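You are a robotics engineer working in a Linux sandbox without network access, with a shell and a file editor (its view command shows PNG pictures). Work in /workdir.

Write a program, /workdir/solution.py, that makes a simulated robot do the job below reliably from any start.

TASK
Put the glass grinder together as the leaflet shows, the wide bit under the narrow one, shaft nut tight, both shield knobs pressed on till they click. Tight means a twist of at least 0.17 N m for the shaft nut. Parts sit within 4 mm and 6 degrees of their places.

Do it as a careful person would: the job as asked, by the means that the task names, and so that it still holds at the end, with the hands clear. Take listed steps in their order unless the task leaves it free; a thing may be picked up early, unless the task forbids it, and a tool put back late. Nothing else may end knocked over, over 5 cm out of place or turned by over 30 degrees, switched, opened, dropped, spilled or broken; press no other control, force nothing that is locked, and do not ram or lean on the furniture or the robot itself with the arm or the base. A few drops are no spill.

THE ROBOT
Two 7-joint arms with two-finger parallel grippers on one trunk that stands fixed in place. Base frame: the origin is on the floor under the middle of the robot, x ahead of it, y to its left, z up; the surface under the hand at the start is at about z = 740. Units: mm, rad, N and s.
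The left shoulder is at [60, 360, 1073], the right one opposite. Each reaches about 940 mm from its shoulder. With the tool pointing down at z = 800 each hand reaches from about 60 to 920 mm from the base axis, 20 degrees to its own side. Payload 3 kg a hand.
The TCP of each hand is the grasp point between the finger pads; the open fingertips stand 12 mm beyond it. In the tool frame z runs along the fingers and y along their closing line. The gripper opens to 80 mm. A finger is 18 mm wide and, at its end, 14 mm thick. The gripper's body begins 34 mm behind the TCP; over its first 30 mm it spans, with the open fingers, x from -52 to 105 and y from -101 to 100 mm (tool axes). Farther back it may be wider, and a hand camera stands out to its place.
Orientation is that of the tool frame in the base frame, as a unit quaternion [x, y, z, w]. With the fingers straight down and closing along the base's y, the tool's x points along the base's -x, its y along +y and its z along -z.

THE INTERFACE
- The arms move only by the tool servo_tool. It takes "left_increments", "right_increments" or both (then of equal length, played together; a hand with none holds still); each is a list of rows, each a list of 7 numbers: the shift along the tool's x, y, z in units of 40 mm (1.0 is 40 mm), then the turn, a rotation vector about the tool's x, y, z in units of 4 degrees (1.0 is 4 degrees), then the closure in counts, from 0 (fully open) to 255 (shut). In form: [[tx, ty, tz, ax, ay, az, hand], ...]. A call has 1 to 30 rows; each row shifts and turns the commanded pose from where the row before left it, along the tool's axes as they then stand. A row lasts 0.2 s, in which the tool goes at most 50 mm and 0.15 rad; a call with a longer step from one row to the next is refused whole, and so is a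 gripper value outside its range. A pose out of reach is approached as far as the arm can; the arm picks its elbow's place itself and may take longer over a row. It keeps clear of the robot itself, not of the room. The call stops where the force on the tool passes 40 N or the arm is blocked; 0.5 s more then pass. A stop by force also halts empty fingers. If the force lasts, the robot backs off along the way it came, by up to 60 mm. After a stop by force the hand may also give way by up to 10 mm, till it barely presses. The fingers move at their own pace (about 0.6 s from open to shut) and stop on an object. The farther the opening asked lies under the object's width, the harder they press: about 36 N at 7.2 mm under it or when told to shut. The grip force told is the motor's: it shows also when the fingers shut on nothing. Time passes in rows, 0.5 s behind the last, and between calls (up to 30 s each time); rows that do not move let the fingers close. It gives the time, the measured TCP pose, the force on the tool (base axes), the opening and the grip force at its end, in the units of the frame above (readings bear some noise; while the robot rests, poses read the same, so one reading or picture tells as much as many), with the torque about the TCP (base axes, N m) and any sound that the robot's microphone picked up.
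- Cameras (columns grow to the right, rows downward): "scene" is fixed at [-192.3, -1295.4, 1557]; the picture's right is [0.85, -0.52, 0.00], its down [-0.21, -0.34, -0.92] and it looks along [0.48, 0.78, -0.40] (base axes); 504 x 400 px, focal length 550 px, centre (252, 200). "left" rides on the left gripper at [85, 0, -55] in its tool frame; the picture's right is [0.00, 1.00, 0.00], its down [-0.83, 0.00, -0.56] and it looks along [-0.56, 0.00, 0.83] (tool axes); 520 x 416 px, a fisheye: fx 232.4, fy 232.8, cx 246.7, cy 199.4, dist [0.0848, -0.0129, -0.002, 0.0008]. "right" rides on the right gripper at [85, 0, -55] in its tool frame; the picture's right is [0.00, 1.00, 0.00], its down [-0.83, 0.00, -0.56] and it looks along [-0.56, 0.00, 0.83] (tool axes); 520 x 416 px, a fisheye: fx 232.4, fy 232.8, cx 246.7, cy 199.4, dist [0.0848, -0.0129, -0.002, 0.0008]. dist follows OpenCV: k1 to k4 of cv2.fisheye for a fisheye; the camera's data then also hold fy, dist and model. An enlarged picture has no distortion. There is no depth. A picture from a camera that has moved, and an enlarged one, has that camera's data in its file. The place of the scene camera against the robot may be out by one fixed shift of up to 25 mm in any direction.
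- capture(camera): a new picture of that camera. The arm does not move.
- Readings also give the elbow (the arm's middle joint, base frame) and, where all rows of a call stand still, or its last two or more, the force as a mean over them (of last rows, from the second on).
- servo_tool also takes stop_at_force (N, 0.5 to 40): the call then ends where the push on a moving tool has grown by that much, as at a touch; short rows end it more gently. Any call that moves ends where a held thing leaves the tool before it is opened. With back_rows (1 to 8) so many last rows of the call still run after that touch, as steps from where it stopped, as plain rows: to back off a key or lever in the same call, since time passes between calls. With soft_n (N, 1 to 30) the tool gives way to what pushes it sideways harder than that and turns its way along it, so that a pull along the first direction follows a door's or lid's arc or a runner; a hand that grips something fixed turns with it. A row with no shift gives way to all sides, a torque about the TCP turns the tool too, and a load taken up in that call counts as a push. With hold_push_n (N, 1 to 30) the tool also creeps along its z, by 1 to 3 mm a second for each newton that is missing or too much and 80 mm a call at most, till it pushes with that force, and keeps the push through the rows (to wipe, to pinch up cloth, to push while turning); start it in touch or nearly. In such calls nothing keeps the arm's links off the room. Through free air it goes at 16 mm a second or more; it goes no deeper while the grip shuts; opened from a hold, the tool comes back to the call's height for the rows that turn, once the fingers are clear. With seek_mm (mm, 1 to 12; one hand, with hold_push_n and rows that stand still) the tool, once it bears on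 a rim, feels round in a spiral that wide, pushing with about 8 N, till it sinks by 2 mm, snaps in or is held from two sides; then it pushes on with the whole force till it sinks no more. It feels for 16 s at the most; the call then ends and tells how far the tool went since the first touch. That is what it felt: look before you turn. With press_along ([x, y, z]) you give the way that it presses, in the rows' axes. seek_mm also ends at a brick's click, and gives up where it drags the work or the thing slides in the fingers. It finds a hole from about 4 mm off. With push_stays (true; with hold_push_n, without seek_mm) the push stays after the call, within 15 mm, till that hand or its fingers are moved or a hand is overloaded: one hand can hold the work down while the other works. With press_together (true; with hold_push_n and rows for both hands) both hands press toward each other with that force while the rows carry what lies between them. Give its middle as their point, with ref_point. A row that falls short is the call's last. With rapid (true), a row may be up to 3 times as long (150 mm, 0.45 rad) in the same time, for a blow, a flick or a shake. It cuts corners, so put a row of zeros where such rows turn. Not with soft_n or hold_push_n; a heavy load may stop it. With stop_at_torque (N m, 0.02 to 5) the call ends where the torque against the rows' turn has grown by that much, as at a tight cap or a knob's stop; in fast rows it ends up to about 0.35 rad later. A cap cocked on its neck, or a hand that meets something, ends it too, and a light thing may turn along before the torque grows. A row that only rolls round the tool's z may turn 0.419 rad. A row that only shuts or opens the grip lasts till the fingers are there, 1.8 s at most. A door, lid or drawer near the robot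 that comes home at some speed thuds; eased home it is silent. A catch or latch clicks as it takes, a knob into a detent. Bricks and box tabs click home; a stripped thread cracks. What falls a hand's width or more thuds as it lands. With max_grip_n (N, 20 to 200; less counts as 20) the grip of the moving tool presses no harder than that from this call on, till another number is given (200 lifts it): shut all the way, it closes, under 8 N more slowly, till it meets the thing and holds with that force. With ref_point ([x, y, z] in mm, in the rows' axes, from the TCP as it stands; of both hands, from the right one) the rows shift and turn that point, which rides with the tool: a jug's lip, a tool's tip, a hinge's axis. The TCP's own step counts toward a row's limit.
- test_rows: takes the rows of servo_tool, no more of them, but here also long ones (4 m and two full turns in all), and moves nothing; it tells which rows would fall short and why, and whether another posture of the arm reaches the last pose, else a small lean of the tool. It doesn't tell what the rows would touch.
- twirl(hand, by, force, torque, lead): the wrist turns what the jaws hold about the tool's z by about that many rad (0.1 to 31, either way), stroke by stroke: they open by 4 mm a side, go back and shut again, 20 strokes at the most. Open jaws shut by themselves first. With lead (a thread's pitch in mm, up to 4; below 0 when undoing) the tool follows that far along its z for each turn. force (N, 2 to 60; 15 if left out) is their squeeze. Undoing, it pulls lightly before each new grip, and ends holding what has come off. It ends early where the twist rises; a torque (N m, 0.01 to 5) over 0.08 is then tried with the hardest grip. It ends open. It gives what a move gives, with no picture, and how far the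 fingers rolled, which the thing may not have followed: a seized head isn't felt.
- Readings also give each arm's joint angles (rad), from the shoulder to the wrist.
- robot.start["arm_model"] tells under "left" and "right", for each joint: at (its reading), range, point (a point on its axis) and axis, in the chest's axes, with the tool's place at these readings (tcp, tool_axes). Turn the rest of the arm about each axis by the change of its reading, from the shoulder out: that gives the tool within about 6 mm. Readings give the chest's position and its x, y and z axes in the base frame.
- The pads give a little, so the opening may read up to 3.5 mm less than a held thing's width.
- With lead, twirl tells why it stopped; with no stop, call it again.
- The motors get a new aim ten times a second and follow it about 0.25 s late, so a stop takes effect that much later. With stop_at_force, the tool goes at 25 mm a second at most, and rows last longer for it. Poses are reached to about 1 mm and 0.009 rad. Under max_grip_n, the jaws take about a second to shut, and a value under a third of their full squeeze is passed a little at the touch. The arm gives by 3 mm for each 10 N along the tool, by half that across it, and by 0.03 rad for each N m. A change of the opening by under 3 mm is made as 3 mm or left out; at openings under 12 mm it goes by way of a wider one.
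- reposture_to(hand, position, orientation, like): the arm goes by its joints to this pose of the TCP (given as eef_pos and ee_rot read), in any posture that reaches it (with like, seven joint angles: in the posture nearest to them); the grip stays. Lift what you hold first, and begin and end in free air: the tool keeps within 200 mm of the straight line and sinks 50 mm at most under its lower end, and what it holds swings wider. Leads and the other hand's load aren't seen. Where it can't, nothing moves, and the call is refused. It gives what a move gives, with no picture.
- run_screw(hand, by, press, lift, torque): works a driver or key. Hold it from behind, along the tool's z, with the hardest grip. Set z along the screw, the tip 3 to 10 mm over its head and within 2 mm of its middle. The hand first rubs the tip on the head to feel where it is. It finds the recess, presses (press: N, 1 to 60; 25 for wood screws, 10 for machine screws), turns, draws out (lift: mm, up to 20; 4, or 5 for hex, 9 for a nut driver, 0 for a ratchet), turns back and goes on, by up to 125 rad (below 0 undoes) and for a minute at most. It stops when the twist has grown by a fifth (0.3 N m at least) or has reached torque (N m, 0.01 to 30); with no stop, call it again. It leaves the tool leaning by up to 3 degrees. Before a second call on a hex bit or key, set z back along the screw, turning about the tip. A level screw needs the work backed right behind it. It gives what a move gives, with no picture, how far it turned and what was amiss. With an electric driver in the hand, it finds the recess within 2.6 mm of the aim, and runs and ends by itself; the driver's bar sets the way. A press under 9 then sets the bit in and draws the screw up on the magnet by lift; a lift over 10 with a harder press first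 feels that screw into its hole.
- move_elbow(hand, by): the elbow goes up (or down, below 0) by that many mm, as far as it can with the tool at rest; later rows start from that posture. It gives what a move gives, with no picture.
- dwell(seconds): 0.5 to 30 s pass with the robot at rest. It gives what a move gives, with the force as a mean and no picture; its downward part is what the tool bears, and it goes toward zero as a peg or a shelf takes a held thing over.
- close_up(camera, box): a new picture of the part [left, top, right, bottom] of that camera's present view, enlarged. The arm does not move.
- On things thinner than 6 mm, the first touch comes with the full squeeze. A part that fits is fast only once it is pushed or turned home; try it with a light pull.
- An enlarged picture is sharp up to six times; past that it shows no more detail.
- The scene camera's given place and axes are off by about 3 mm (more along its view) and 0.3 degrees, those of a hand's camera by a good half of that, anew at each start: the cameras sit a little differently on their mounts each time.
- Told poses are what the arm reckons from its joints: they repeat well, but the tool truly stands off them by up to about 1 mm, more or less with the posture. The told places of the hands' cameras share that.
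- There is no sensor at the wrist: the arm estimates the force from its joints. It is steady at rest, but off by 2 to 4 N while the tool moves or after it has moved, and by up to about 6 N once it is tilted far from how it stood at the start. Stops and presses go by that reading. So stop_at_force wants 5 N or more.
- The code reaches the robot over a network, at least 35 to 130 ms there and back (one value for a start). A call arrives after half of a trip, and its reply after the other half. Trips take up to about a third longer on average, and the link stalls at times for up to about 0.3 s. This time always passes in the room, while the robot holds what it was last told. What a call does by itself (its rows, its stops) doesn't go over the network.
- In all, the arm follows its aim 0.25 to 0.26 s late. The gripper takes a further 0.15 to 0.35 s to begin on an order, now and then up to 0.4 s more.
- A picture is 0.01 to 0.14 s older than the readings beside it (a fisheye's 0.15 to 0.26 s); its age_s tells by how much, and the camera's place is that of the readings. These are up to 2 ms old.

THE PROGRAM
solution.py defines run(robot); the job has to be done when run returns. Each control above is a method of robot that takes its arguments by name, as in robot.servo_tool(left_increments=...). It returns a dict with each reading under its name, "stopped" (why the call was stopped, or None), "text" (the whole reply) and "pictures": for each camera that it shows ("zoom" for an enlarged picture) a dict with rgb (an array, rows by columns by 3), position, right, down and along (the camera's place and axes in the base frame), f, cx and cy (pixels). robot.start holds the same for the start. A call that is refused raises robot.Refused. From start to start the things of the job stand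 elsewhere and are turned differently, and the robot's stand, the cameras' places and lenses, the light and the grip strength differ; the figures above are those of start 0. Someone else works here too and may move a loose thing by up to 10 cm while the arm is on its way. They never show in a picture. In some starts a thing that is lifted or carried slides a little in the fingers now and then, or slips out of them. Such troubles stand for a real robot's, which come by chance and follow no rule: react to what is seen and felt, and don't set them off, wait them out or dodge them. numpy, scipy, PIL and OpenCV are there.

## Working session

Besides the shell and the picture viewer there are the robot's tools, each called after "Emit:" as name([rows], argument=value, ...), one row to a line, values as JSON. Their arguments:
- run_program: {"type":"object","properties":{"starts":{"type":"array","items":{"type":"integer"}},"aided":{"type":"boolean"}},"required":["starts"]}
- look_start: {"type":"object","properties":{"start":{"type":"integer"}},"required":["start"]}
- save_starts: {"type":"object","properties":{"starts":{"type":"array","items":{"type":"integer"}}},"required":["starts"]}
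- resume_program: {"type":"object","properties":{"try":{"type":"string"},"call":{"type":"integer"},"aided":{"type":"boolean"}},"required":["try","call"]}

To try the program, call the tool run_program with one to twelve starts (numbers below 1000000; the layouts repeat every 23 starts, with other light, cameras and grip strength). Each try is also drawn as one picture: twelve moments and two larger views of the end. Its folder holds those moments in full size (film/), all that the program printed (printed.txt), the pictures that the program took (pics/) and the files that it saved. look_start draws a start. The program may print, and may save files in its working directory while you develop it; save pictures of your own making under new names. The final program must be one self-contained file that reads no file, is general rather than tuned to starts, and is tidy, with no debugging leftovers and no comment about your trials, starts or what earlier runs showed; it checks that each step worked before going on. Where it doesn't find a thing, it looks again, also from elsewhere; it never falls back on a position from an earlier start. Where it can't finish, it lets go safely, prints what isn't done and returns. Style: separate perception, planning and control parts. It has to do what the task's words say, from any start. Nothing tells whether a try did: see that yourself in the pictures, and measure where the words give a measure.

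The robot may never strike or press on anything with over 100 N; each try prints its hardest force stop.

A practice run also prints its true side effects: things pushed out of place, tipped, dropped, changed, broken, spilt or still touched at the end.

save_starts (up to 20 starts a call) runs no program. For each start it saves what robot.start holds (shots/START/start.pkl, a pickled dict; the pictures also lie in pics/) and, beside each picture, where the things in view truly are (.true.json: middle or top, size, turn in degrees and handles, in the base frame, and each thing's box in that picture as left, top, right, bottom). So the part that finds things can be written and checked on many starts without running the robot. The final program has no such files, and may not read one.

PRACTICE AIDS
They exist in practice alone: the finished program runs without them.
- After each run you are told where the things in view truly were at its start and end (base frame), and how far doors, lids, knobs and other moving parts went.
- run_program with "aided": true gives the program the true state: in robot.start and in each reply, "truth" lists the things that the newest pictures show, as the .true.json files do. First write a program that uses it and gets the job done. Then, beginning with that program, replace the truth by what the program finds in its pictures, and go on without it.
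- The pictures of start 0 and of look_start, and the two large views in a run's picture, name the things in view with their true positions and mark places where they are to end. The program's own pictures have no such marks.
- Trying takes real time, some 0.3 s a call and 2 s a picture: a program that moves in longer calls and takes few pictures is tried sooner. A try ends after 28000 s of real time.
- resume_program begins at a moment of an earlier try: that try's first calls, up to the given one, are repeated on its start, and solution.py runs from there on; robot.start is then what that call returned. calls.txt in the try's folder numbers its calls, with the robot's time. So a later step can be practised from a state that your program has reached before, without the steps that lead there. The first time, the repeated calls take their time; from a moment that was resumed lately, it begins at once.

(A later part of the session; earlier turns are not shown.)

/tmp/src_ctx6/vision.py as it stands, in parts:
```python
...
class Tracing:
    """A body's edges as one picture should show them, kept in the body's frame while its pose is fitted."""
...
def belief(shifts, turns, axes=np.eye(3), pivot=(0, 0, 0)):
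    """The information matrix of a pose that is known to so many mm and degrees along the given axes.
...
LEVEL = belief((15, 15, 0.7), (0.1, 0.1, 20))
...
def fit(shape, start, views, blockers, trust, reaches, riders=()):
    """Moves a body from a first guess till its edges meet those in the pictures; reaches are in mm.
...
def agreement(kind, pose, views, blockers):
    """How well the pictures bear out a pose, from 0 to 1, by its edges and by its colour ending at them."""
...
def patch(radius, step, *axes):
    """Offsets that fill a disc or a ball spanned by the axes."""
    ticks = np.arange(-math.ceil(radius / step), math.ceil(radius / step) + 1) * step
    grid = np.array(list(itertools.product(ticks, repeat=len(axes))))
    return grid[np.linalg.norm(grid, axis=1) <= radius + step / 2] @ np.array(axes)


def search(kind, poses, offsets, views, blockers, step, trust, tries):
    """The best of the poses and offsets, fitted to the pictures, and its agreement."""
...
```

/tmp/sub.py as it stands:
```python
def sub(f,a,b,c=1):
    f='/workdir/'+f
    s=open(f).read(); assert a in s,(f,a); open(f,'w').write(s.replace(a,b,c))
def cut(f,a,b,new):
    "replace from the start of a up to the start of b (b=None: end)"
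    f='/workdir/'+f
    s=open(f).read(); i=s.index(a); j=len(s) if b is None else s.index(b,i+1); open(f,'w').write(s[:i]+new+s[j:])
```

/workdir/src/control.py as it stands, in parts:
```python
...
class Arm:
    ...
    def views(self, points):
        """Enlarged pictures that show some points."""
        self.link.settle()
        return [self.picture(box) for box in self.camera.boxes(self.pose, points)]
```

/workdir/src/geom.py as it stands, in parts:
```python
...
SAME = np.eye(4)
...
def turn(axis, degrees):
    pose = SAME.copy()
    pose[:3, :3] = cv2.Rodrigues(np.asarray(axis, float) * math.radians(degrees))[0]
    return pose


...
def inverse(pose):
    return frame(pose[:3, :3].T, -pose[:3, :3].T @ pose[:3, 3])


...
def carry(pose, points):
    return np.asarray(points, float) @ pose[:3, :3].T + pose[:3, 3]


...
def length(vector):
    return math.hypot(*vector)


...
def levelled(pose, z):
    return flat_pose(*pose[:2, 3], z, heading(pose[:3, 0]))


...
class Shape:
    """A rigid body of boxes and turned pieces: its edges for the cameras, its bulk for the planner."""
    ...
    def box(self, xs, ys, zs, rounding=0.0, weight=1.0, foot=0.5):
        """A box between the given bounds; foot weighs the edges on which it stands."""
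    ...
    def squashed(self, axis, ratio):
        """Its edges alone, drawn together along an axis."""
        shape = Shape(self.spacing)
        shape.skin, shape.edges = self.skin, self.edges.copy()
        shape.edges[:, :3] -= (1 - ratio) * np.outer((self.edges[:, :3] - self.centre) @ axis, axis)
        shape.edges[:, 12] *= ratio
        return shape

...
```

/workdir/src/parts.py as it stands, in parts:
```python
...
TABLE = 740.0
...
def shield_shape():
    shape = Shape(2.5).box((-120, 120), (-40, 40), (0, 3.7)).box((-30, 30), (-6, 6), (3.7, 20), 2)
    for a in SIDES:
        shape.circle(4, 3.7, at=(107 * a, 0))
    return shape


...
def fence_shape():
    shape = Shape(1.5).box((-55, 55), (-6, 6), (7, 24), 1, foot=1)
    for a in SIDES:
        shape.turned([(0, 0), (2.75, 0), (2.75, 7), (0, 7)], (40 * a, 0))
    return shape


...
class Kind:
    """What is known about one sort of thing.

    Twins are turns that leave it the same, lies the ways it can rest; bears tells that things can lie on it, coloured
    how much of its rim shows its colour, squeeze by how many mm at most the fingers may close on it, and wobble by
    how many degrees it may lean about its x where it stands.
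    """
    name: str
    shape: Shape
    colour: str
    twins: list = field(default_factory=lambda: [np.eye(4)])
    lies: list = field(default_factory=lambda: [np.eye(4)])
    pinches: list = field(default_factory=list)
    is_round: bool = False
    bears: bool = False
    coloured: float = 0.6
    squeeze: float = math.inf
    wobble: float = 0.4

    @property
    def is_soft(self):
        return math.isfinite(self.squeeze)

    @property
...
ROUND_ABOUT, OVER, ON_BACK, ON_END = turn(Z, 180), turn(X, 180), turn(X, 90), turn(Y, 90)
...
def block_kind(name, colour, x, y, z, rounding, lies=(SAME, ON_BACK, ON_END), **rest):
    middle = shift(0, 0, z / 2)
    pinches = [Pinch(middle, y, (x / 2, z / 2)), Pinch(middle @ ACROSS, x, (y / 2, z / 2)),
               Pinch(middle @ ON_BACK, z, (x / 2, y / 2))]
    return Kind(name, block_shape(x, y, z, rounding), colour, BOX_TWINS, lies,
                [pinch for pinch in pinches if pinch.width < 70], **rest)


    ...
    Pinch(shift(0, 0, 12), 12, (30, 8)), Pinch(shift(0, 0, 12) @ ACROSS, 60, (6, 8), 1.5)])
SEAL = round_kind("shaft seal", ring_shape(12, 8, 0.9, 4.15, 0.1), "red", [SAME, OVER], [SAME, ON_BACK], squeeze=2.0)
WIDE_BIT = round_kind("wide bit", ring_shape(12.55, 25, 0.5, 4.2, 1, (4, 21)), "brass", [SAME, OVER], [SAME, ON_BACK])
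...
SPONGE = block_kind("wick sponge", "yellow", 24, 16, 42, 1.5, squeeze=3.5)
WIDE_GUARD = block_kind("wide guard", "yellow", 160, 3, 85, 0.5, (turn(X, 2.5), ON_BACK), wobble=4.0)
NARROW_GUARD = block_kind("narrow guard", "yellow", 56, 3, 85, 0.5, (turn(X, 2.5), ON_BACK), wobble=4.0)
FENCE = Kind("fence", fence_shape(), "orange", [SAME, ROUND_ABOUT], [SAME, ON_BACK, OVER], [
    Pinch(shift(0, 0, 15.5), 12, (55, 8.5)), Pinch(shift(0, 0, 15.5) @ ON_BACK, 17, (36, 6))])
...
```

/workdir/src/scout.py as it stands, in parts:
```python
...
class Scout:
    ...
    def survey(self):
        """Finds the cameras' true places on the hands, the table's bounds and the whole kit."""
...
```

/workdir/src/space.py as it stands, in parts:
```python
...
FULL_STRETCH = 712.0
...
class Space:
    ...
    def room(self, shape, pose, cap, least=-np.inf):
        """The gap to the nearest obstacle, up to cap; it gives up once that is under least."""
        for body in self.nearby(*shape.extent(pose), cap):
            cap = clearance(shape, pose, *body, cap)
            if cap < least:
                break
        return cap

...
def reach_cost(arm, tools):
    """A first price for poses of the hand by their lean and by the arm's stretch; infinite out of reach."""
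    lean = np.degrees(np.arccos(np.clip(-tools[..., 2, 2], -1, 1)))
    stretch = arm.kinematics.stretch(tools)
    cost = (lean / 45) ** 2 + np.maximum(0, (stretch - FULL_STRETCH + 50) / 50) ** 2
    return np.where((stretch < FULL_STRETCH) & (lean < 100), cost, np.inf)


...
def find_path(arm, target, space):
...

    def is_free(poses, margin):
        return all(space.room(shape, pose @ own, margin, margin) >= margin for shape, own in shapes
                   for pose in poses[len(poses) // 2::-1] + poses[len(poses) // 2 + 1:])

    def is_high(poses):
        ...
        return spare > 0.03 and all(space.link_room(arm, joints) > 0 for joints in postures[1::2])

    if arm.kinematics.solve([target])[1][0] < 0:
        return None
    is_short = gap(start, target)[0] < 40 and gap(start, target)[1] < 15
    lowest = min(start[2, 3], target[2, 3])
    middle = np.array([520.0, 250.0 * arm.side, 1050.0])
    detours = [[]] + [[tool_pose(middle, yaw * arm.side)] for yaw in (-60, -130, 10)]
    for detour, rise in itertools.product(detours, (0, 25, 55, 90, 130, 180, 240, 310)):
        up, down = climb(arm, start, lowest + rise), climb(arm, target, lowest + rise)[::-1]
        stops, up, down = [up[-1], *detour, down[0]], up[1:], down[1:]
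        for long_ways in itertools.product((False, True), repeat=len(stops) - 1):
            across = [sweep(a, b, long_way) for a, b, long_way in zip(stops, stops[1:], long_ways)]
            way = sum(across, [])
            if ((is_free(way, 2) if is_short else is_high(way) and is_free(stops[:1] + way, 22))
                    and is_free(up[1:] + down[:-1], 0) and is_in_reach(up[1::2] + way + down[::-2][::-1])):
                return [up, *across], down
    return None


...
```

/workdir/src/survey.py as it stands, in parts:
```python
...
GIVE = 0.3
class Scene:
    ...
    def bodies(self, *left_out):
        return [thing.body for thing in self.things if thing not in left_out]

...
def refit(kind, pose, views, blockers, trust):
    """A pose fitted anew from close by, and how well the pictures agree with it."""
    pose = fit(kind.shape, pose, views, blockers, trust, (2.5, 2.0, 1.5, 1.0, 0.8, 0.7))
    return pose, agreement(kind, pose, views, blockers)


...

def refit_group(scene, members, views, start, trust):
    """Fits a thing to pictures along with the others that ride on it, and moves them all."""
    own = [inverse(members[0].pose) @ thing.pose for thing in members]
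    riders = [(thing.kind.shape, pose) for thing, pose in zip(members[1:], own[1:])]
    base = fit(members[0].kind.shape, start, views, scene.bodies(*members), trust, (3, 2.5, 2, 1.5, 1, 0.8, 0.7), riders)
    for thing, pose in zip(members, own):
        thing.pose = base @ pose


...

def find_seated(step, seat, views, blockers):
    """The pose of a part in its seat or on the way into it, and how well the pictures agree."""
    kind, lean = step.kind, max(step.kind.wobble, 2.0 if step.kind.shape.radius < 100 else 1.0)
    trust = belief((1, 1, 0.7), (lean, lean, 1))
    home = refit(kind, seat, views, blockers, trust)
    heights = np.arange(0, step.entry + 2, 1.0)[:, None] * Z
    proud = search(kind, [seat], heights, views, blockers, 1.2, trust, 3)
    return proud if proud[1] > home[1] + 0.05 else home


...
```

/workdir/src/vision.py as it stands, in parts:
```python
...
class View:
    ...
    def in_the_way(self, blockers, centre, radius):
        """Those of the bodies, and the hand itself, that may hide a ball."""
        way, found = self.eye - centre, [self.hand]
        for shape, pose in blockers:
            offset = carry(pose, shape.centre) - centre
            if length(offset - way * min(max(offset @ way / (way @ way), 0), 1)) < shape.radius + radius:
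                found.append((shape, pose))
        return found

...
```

View /tmp/m.png

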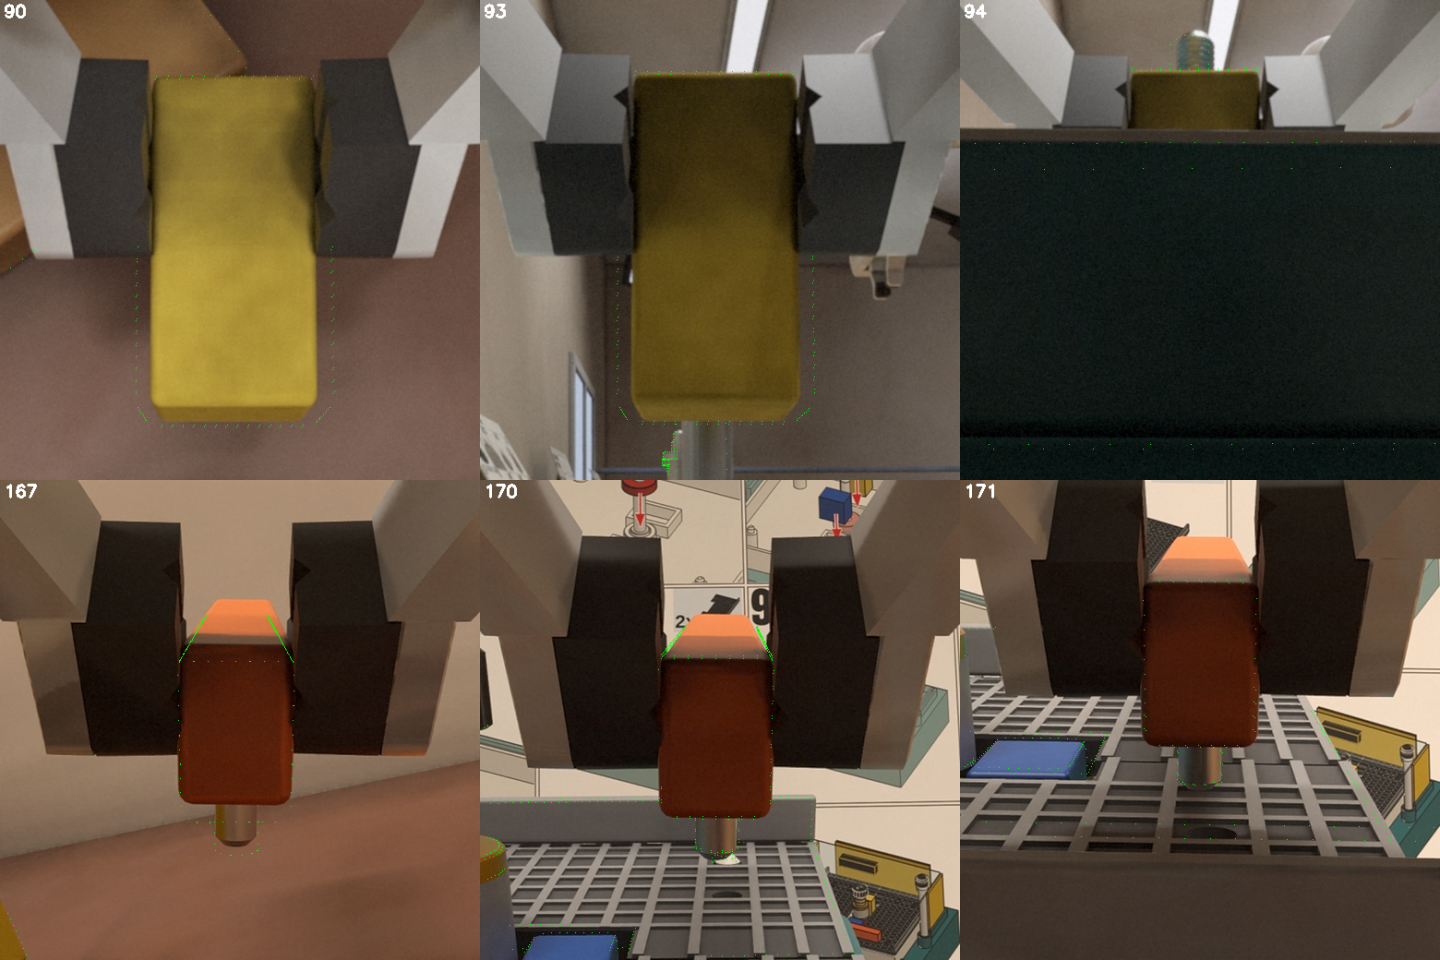

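```bash
cd /workdir; cat dev/sub.py; sed -n '/^class Shape/,/def line/p' src/geom.py; cp -r src /tmp/src_ctx7a; cp dev/sub.py /tmp/sub.py
cat > /tmp/ed.py <<'E'
from sub import *
# ---- geometry / parts
sub('src/parts.py','''    shape = Shape(2.5).box((-120, 120), (-40, 40), (0, 3.7))''','''    shape = Shape(2.5, is_clear=True).box((-120, 120), (-40, 40), (0, 3.7))''')
sub('src/parts.py','''    how much of its rim shows its colour, squeeze by how many mm at most the fingers may close on it, and wobble by
    how many degrees it may lean about its x where it stands.
''','''    how much of its rim shows its colour, squeeze by how many mm the fingers close on it if it is soft, and wobble by
    how many degrees it may lean about its x where it stands. A slim one shows only its edge to the hand that holds it.
''')
sub('src/parts.py','''    bears: bool = False
''','''    is_slim: bool = False
    bears: bool = False
''')
sub('src/parts.py','squeeze=2.0)','squeeze=3.0)')
sub('src/parts.py','''WIDE_GUARD = block_kind("wide guard", "yellow", 160, 3, 85, 0.5, (turn(X, 2.5), ON_BACK), wobble=4.0)
NARROW_GUARD = block_kind("narrow guard", "yellow", 56, 3, 85, 0.5, (turn(X, 2.5), ON_BACK), wobble=4.0)
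FENCE = Kind("fence", fence_shape(), "orange", [SAME, ROUND_ABOUT], [SAME, ON_BACK, OVER], [''','''WIDE_GUARD, NARROW_GUARD = (block_kind(name, "yellow", width, 3, 85, 0.5, (turn(X, 2.5), ON_BACK), is_slim=True, wobble=4.0)
                            for name, width in (("wide guard", 160), ("narrow guard", 56)))
FENCE = Kind("fence", fence_shape(), "orange", [SAME, ROUND_ABOUT], [SAME, ON_BACK, OVER], is_slim=True, pinches=[''')
# ---- vision
sub('src/vision.py','''            if length(offset - way * min(max(offset @ way / (way @ way), 0), 1)) < shape.radius + radius:
''','''            if length(offset - way * min(max(offset @ way / (way @ way), 0), 1)) < shape.radius + radius and not shape.is_clear:
''')
# ---- survey
cut('src/survey.py','def refit_group','def find_seated','''def find_level(kind, guess, reach, swing, views, blockers):
    """The pose of a thing that stands on the table within some mm and degrees of a guess, and how well the pictures agree."""
    step = max(1.5, reach / 22)
    guesses = [levelled(guess, TABLE) @ turn(Z, yaw) for yaw in sorted(np.arange(-swing, swing + 1, step / 1.5 + 0.5), key=abs)]
    return search(kind, guesses, patch(reach, step, X, Y), views, blockers, step, LEVEL, 3)


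def refit_group(scene, members, views, start, trust):
    """Fits a thing to pictures along with the others that ride on it, and moves them all; tells how well they agree."""
    own = {thing: inverse(members[0].pose) @ thing.pose for thing in members}
    firm = [thing for thing in members if thing.kind.wobble < 1]
    base = fit(members[0].kind.shape, start, views, scene.bodies(*firm), trust, (3, 2.5, 2, 1.5, 1, 0.8, 0.7),
               [(thing.kind.shape, own[thing]) for thing in firm[1:]])
    for thing in members:
        thing.pose = base @ own[thing]
    return max(agreement(thing.kind, thing.pose, views, scene.bodies(thing)) for thing in firm)


def find_held(kind, width, hold, views, blockers):
    """The pose of a part between the pads, where it may have slid or swung; the first picture is the holder's own."""
    tool = views[0].tool
    if kind.is_soft:
        kind = replace(kind, shape=kind.shape.squashed(hold[1, :3], min(1.0, (views[0].opening + GIVE) / width)))
    axes, pivot = tool[:3, :3], -tool[:3, :3] @ carry(hold, kind.shape.centre)
    is_edge_on = kind.is_slim and views[-1].camera is views[0].camera
    if is_edge_on or sum(Tracing(kind.shape, tool @ hold, view, blockers).share for view in views) < 0.25:
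        return refit(kind, tool @ hold, views, blockers, belief((0.02, 0.4, 0.02), (1.0, 0.01, 1.0), axes, pivot))[0]
    kept = refit(kind, tool @ hold, views, blockers, belief((1.0, 0.4, 0.6), (1.0, 1.5, 1.0), axes, pivot))
    swing = min(8.0, math.degrees(3 / kind.shape.radius))
    guesses = [tool @ turn(Y, swing * k) @ hold for k in sorted(range(-6, 7), key=abs)]
    slid = search(kind, guesses, patch(10, 1.2, axes[:, 0], axes[:, 2]), views, blockers, 1.2,
                  belief((5, 0.4, 5), (1.5, 10, 1.5), axes, pivot), 3)
    return (slid if slid[1] > kept[1] + 0.08 else kept)[0]


''')
# ---- space
sub('src/space.py','''    """A first price for poses of the hand by their lean and by the arm's stretch; infinite out of reach."""''','''    """A first price for poses of the hand by their lean, a low camera and the arm's stretch; infinite out of reach."""''')
sub('src/space.py','''    cost = (lean / 45) ** 2 + np.maximum(0, (stretch - FULL_STRETCH + 50) / 50) ** 2
''','''    cost = (lean / 45) ** 2 + 2.5 * np.minimum(tools[..., 2, 0], 0) ** 2 + np.maximum(0, (stretch - FULL_STRETCH + 50) / 50) ** 2
''')
sub('src/space.py','''    def is_free(poses, margin):
        return all(space.room(shape, pose @ own, margin, margin) >= margin for shape, own in shapes
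                   for pose in poses[len(poses) // 2::-1] + poses[len(poses) // 2 + 1:])
''','''    def is_free(poses, margin, at_ends=np.inf):
        for pose in poses[len(poses) // 2::-1] + poses[len(poses) // 2 + 1:]:
            least = min(margin, at_ends + min(length((pose - end)[:2, 3]) for end in (start, target)) / 6)
            if any(space.room(shape, pose @ own, least, least) < least for shape, own in shapes):
                return False
        return True
''')
sub('src/space.py','''    for detour, rise in itertools.product(detours, (0, 25, 55, 90, 130, 180, 240, 310)):
''','''    for at_ends, detour, rise in [*itertools.product([22], detours, (0, 25, 55, 90, 130, 180, 240, 310)),
                                  *itertools.product([4], detours, (180, 130, 90, 240, 55, 25))]:
''')
sub('src/space.py','is_free(stops[:1] + way, 22))','is_free(stops[:1] + way, 22, at_ends))')
E
python3 /tmp/ed.py
```

```text
def sub(f,a,b,c=1):
    f='/workdir/'+f
    s=open(f).read(); assert a in s,(f,a); open(f,'w').write(s.replace(a,b,c))
def cut(f,a,b,new):
    "replace from the start of a up to the start of b (b=None: end)"
    f='/workdir/'+f
    s=open(f).read(); i=s.index(a); j=len(s) if b is None else s.index(b,i+1); open(f,'w').write(s[:i]+new+s[j:])
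class Shape:
    """A rigid body of boxes and turned pieces: its edges for the cameras, its bulk for the planner."""

    def __init__(self, spacing):
        self.spacing = spacing
        self.boxes = np.zeros((0, 2, 3))
        self.rods = np.zeros((0, 5))
        self.skin = np.zeros((0, 3))
        # Edge samples: point, tangent, the two face normals, radius, side of a round flank, weight.
        self.edges = np.zeros((0, 15))

    def _add_edges(self, points, tangent, first, second, radius=0.0, side=0.0, weight=1.0):
        rows = np.zeros((len(points), 15))
        rows[:, 0:3], rows[:, 3:6], rows[:, 6:9], rows[:, 9:12] = points, tangent, first, second
        rows[:, 12:] = radius, side, weight
        if weight > 0:
            self.edges = np.vstack([self.edges, rows])

    def line(self, a, b, first, second, radius=0.0, side=0.0, weight=1.0):
```

```bash
cd /workdir; wc -l src/*.py; cat src/control.py src/scout.py
```

```text
   189 src/control.py
   317 src/geom.py
   130 src/handle.py
   342 src/job.py
   139 src/kin.py
   310 src/parts.py
   454 src/plan.py
   187 src/scout.py
   178 src/space.py
   223 src/survey.py
   371 src/vision.py
  2840 total
from plan import *

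# ======================================================================
# CONTROL: one arm
# ======================================================================

WIDEST = 80.1
MOST_ROWS = 30
SQUASH = 8.0


class Mishap(Exception):
    """Something did not go as planned; the step is to be tried anew."""


class Loss(Mishap):
    """A thing is not where it was thought to be."""

    def __init__(self, thing, place, may_stand=True):
        super().__init__(f"the {thing.kind.name} is not {place}")
        self.thing, self.may_stand = thing, may_stand


class Link:
    """The robot's interface and its newest readings."""

    def __init__(self, robot):
        self.robot, self.readings = robot, dict(robot.start)
        self.is_settled = True

    def call(self, name, **arguments):
        try:
            reply = getattr(self.robot, name)(**arguments)
        except self.robot.Refused as refusal:
            raise Mishap(f"{name} was refused: {refusal}")
        self.readings.update(reply)
        self.is_settled = name in ("dwell", "close_up")
        return reply

    def settle(self):
        if not self.is_settled:
            self.call("dwell", seconds=0.5)


def eased(start, leg):
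    """The same way from a start pose, begun and ended gently."""
    poses, rows = [start, *leg], np.arange(len(leg) + 2)
    speeds = np.minimum(np.minimum(rows + 1, len(rows) - rows), 3)
    marks = np.cumsum(speeds) / speeds.sum() * len(leg) - 1e-9
    return [between(poses[int(mark)], poses[int(mark) + 1], mark % 1) for mark in marks]


class Arm:
    """An arm with its hand and its camera. load is the thing it holds, hold that thing's pose in the tool's frame."""

    def __init__(self, link, name, side):
        self.link, self.name, self.side = link, name, side
        self.kinematics = Kinematics(link.readings, name)
        self.camera = Camera(link.readings["pictures"][name])
        self.closure = 0.0
        self.load = self.hold = self.grasp = None

    def reading(self, name):
        return np.array(self.link.readings[f"{self.name}_{name}"], float)

    @property
    def pose(self):
        return frame(Rotation.from_quat(self.reading("ee_rot")).as_matrix(), self.reading("eef_pos"))

    @property
    def joints(self):
        return self.reading("joint angles")

    @property
    def opening(self):
        return float(self.reading("grip_width"))

    def bearing(self, pose):
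        """The hand's pose that gives its load a pose."""
        return pose @ inverse(self.hold)

    def act(self, name, **arguments):
        reply = self.link.call(name, **arguments)
        if self.load:
            self.load.pose = self.pose @ self.hold
            if "left the tool" in str(reply["stopped"]):
                self.link.settle()
                self.check_grip()
                raise Mishap(f"the {self.load.kind.name} has slipped")
        return reply

    def servo(self, poses, **options):
        """One row to each pose."""
        rows, last = [], self.pose
        for pose in poses:
            step, last = inverse(last) @ pose, pose
            rows.append([*map(float, step[:3, 3] / 40), *map(float, np.degrees(rotvec(step[:3, :3])) / 4), self.closure])
        return self.act("servo_tool", **{f"{self.name}_increments": rows}, **options)

    def unwind(self):
        """Brings an elbow that has strayed back over the shoulder; the hand stays where it is."""
        (upright,), (spare,) = self.kinematics.solve([self.pose])
        strayed, pose = self.joints, self.pose
        count = math.floor(abs(strayed[2]) / 0.3) if spare > 0.1 else 0
        for joints in np.linspace(strayed, upright, count + 1)[1:]:
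            with contextlib.suppress(Mishap):
                self.act("reposture_to", hand=self.name, position=pose[:3, 3].tolist(), like=joints.tolist(),
                         orientation=Rotation.from_matrix(pose[:3, :3]).as_quat().tolist())

    def follow(self, legs):
        """Goes along legs of poses through free air."""
        calls, last = [[]], self.pose
        for leg in legs:
            if not leg or len(leg) == 1 and max(gap(last, leg[0])) < 0.05:
                continue
            for part in np.array_split(leg, math.ceil(len(leg) / (MOST_ROWS - 2))):
                poses, last = eased(last, part), part[-1]
                calls += [[]] if len(calls[-1]) + len(poses) > MOST_ROWS else []
                calls[-1] += poses
        for poses in filter(None, calls):
            stopped = self.servo(poses)["stopped"]
            distance, angle = gap(self.pose, poses[-1])
            if stopped or distance > 12 or angle > 5:
                raise Mishap(f"the {self.name} arm did not get through: {stopped or 'out of reach'}")

    def slide(self, target, step=20.0):
        self.follow([straight(self.pose, target, step)])

    def aim(self, target):
        """Goes to a pose close by, and works off what the joints' friction leaves."""
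        self.slide(target, 8.0)
        for _ in range(3):
            self.link.settle()
            distance, angle = gap(self.pose, target)
            if distance < 0.45 and angle < 0.35:
                break
            self.servo([between(self.pose, target, 0.6)])

    def feel(self, target, force, step):
        """Goes straight to a target in rows of step mm unless something resists; tells whether it did."""
        poses = straight(self.pose, target, step, 2.0)
        for first in range(0, len(poses), MOST_ROWS):
            if self.servo(poses[first:first + MOST_ROWS], stop_at_force=force)["stopped"]:
                return True
        return False

    def press(self, force, poses, **options):
        """Pushes straight down with a force while it goes through some poses; returns the reply."""
        return self.servo(poses, hold_push_n=force, press_along=(-self.pose[2, :3]).tolist(), **options)

    def set_opening(self, opening, **options):
        self.closure = float(np.clip(255 * (1 - opening / WIDEST), 0, 255))
        self.servo([self.pose], **options)

    def grip(self, thing, grasp, hold):
        """Shuts the fingers on a thing, which then has the given pose in the tool's frame."""
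        self.set_opening(max(grasp.width - thing.kind.squeeze, 0))
        self.load, self.grasp, self.hold = thing, grasp, hold
        self.check_grip()

    def check_grip(self):
        is_slack = self.reading("finger_force") < 1.0
        if is_slack or not -SQUASH < self.opening - self.grasp.width < 2.0 or self.opening < 0.4:
            thing = self.load
            self.release()
            raise Loss(thing, "in the fingers", may_stand=False)

    def release(self):
        self.load = None
        self.set_opening(self.grasp.opening)

    def picture(self, box):
        self.link.settle()
        picture = self.link.call("close_up", camera=self.name, box=box)["pictures"]["zoom"]
        return View(picture, self.reading("eef_pos"), self.opening, self.camera)

    def calibrate(self):
        """Finds the camera's true place on the tool from pictures of the pads."""
        shifts = []
        for opening in (70, 50, 30):
            self.set_opening(opening)
            shifts.append(camera_shift(self.views(carry(self.pose, pads_shapes(opening)[0].corners))[0]))
        self.camera.mount = moved(self.camera.mount, np.median(shifts, axis=0))
        self.set_opening(60)

    def views(self, points):
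        """Enlarged pictures that show some points."""
        self.link.settle()
        return [self.picture(box) for box in self.camera.boxes(self.pose, points)]
from control import *

# ======================================================================
# CONTROL: getting about, and looking for things
# ======================================================================

OVERVIEW_HEIGHT = 1085.0
OVERVIEW_BOX = [115, 5, 379, 269]
# Places and yaws from which the hands see the whole table between them, in the order of a tour.
OVERVIEWS = {"right": [(465, -330, 0), (465, -100, 0), (625, 20, 0), (625, -210, 0), (765, -330, 0), (750, -100, 0),
                       (750, -100, 180), (765, -330, 180), (600, -400, 90)],
             "left": [(465, 380, 0), (465, 130, 0), (625, 250, 0), (640, 520, 50), (720, 520, 10), (765, 380, 0),
                      (750, 130, 0), (750, 130, -180), (765, 380, -180)]}
LOOSE_KINDS = [TRAY, SHIELD, GRID, GRID, FENCE, SEAL, FILLER, SPONGE, WIDE_BIT, NARROW_BIT, NUT, KNOB, KNOB]


class Scout:
    """Moves the hands among the things, and keeps track of where these are."""

    def __init__(self, robot):
        self.link = Link(robot)
        self.arms = [Arm(self.link, "left", 1), Arm(self.link, "right", -1)]
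        self.scene, self.lost, self.ghosts = Scene(), {}, {}

    def other(self, arm):
        return self.arms[arm is self.arms[0]]

    def obstacles(self, *left_out):
        held = [arm.load for arm in self.arms]
        return self.scene.fixtures + self.scene.bodies(*left_out, *held) + list(self.ghosts.values())

    def travel(self, arm, target, *left_out):
        other = self.other(arm)
        bodies = self.obstacles(*left_out) + arm_bodies(other, other.pose, other.joints, other.opening)
        bodies += [other.load.body] if other.load else []
        path = find_path(arm, target, Space(bodies))
        if path is None:
            raise Mishap(f"the {arm.name} arm finds no way")
        over, down = path
        arm.follow(over)
        if sum(map(len, over)) > 3:
            arm.unwind()
        arm.follow([down])

    def park(self, arm):
        if gap(arm.pose, parking_pose(arm))[0] > 20:
            self.travel(arm, parking_pose(arm))

    def go(self, arm, target, *left_out):
        """Takes a hand to a pose, with the other one out of the way."""
        self.park(self.other(arm))
        self.travel(arm, target, *left_out)

    def overview(self, near=None, within=np.inf, swing=0):
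        """Wide pictures of the table, or of its part around a point."""
        views = []
        for arm in self.arms[::-1]:
            for x, y, yaw in OVERVIEWS[arm.name]:
                if near is None or length(near[:2] - (x, y) - 40 * turn(Z, yaw)[:2, 0]) < within:
                    with contextlib.suppress(Mishap):
                        self.go(arm, tool_pose((x, y, OVERVIEW_HEIGHT), yaw - swing * arm.side))
                        views.append(arm.picture(OVERVIEW_BOX))
        return views

    def look_at(self, centre, radius, count, *left_out, earlier=(), arms=None):
        """Close pictures of a ball from so many sides."""
        views, eyes, stands = [], [view.eye for view in earlier], 0
        while stands < count and len(eyes) < len(earlier) + count + 2:
            arm, tool = find_viewpoint(arms or self.arms, centre, radius, Space(self.obstacles()),
                                       self.scene.bodies(*left_out), eyes)
            if arm is None:
                break
            eyes.append(carry(tool, arm.camera.mount[:3, 3]))
            with contextlib.suppress(Mishap):
                self.go(arm, tool)
                views += arm.views(centre + ring(8) * radius)
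                stands += 1
        if not views:
            raise Mishap("no hand can get a look there")
        return views

    def examine(self, kind, centre, within):
        """Looks closely for a thing within some distance of a point; returns it, and how well the pictures agree."""
        radius = 1.15 * kind.shape.radius + within
        views = self.look_at(centre, radius, 2)
        pose, score = find_lying(self.scene, kind, centre, within, views)
        if 0.25 < score < SURE:
            views += self.look_at(carry(pose, kind.shape.centre), radius, 1, earlier=views)
            pose, score = max(find_lying(self.scene, kind, centre, within, views),
                              find_tumbled(self.scene, kind, pose, views), key=lambda found: found[1])
        return Thing(kind, pose), score * (not collides(self.scene, kind, pose, 3.5))

    def find(self, kind, views, floors):
        """A thing that wide pictures hint at and close ones bear out, or None."""
        rise = min(np.ptp(kind.shape.bounds, axis=0)) * (0.2 if kind.bears else 0.5)
        best, best_score = None, LIKELY
        for pose, _ in itertools.islice(find_candidates(self.scene, kind, views, rise, floors), 4):
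            with contextlib.suppress(Mishap):
                thing, score = self.examine(kind, carry(pose, kind.shape.centre), 10)
                if score > best_score:
                    best, best_score = thing, score
            if best_score > SURE:
                break
        return best

    def find_fixture(self, kind, views, rise):
        """The pose of one of the large things that the others stand around or in."""
        pose, score = next(find_candidates(self.scene, kind, views, rise), (None, 0.0))
        if score < 0.2:
            raise Mishap(f"the {kind.name} is not to be seen")
        return pose

    def find_holder(self, holder, colour, rise, views):
        """Adds a holder to the scene, and what stands in it; returns them all."""
        pose = levelled(self.find_fixture(loaded(holder, colour), views, rise), TABLE)
        return [self.scene.add(holder, pose)] + [self.scene.add(kind, pose @ shift(*at)) for kind, at in LOADS[holder]]

    def measure_housing(self, members):
        """Fits the housing to close pictures, along with the parts that ride on it."""
        housing, *riders = members
        views = self.look_at(housing.centre, 150, 3, *members)
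        guesses = [levelled(housing.pose, TABLE) @ turn(Z, yaw) for yaw in sorted(np.arange(-9, 10, 1.5), key=abs)]
        pose, _ = search(HOUSING, guesses, patch(12, 1.5, X, Y), views, self.scene.bodies(housing), 1.5, LEVEL, 3)
        refit_group(self.scene, members, views, pose, LEVEL)

    def measure_loads(self, members):
        """Fits a holder to close pictures, and then each of the things that stand in it."""
        holder, *loads = members
        views = self.look_at(holder.centre + 30 * Z, 0.8 * holder.kind.shape.radius + 25, 3, *members)
        for thing, (_, at) in zip(loads, LOADS[holder.kind]):
            thing.pose = holder.pose @ shift(*at)
        pose, _ = search(loaded(holder.kind, "wood"), [holder.pose @ turn(Z, yaw) for yaw in (0, -2, 2, -4, 4)],
                         patch(8, 1.5, X, Y), views, self.scene.bodies(*members), 1.5, LEVEL, 3)
        refit_group(self.scene, members, views, pose, LEVEL)
        for thing in loads:
            offsets = patch(8, 1.2, thing.pose[:3, 0]) if thing.kind.wobble > 1 else patch(1.2, 1.2, X, Y)
            thing.pose, _ = find_near(thing.kind, thing.pose, views, self.scene.bodies(thing), offsets)

    def forget(self, thing, may_stand):
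        """Takes a thing off the scene; if it may yet stand where it was, the hands keep clear of that place."""
        self.scene.things.remove(thing)
        self.lost[thing.kind] = thing.centre
        if may_stand:
            self.ghosts[thing.kind] = thing.body

    def sightings(self, kind):
        """Looks for a missing thing where it was last, around there, all over the table, and then from other sides."""
        near = self.lost.get(kind)
        if near is not None:
            near[2] = min(near[2], self.scene.floors(near[None])[0] + kind.shape.radius)
            with contextlib.suppress(Mishap):
                thing, score = self.examine(kind, near, 22)
                yield thing if score > SURE - 0.1 else None
        for within, swing in ((230, 0), (np.inf, 0), (np.inf, 70))[near is None:]:
            views = self.overview(near, within, swing)
            yield views and self.find(kind, views, [thing for thing in self.scene.things if thing.kind.bears])

    def look_for(self, kind):
        """Puts a missing thing back on the scene."""
        thing = next(filter(None, self.sightings(kind)), None)
        if thing is None:
            raise Mishap(f"the {kind.name} is nowhere to be seen")
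        self.scene.things.append(thing)
        self.lost.pop(kind, None)
        self.ghosts.pop(kind, None)
        return thing

    def survey(self):
        """Finds the cameras' true places on the hands, the table's bounds and the whole kit."""
        for arm in self.arms:
            arm.calibrate()
        scene = self.scene = Scene()
        views = self.overview()
        for arm in self.arms:
            arm.camera.balance([view for view in views if view.camera is arm.camera])
        find_walls(scene, views)
        pose, score = find_leaflet(scene, views)
        if score > 0.2:
            scene.fixtures.append(leaflet_stand(scene.add(LEAFLET, pose)))
        housing = scene.add(HOUSING, self.find_fixture(HOUSING, views, DECK))
        board, rack = (self.find_holder(*holder, views) for holder in ((BOARD, "wood", 14), (RACK, "yellow", 50)))
        self.measure_housing([housing])
        self.measure_loads(board)
        self.measure_loads(rack)
        for kind in LOOSE_KINDS:
            scene.things += filter(None, [self.find(kind, views, board[:1] if kind.shape.radius < 60 else ())])
        return True
```

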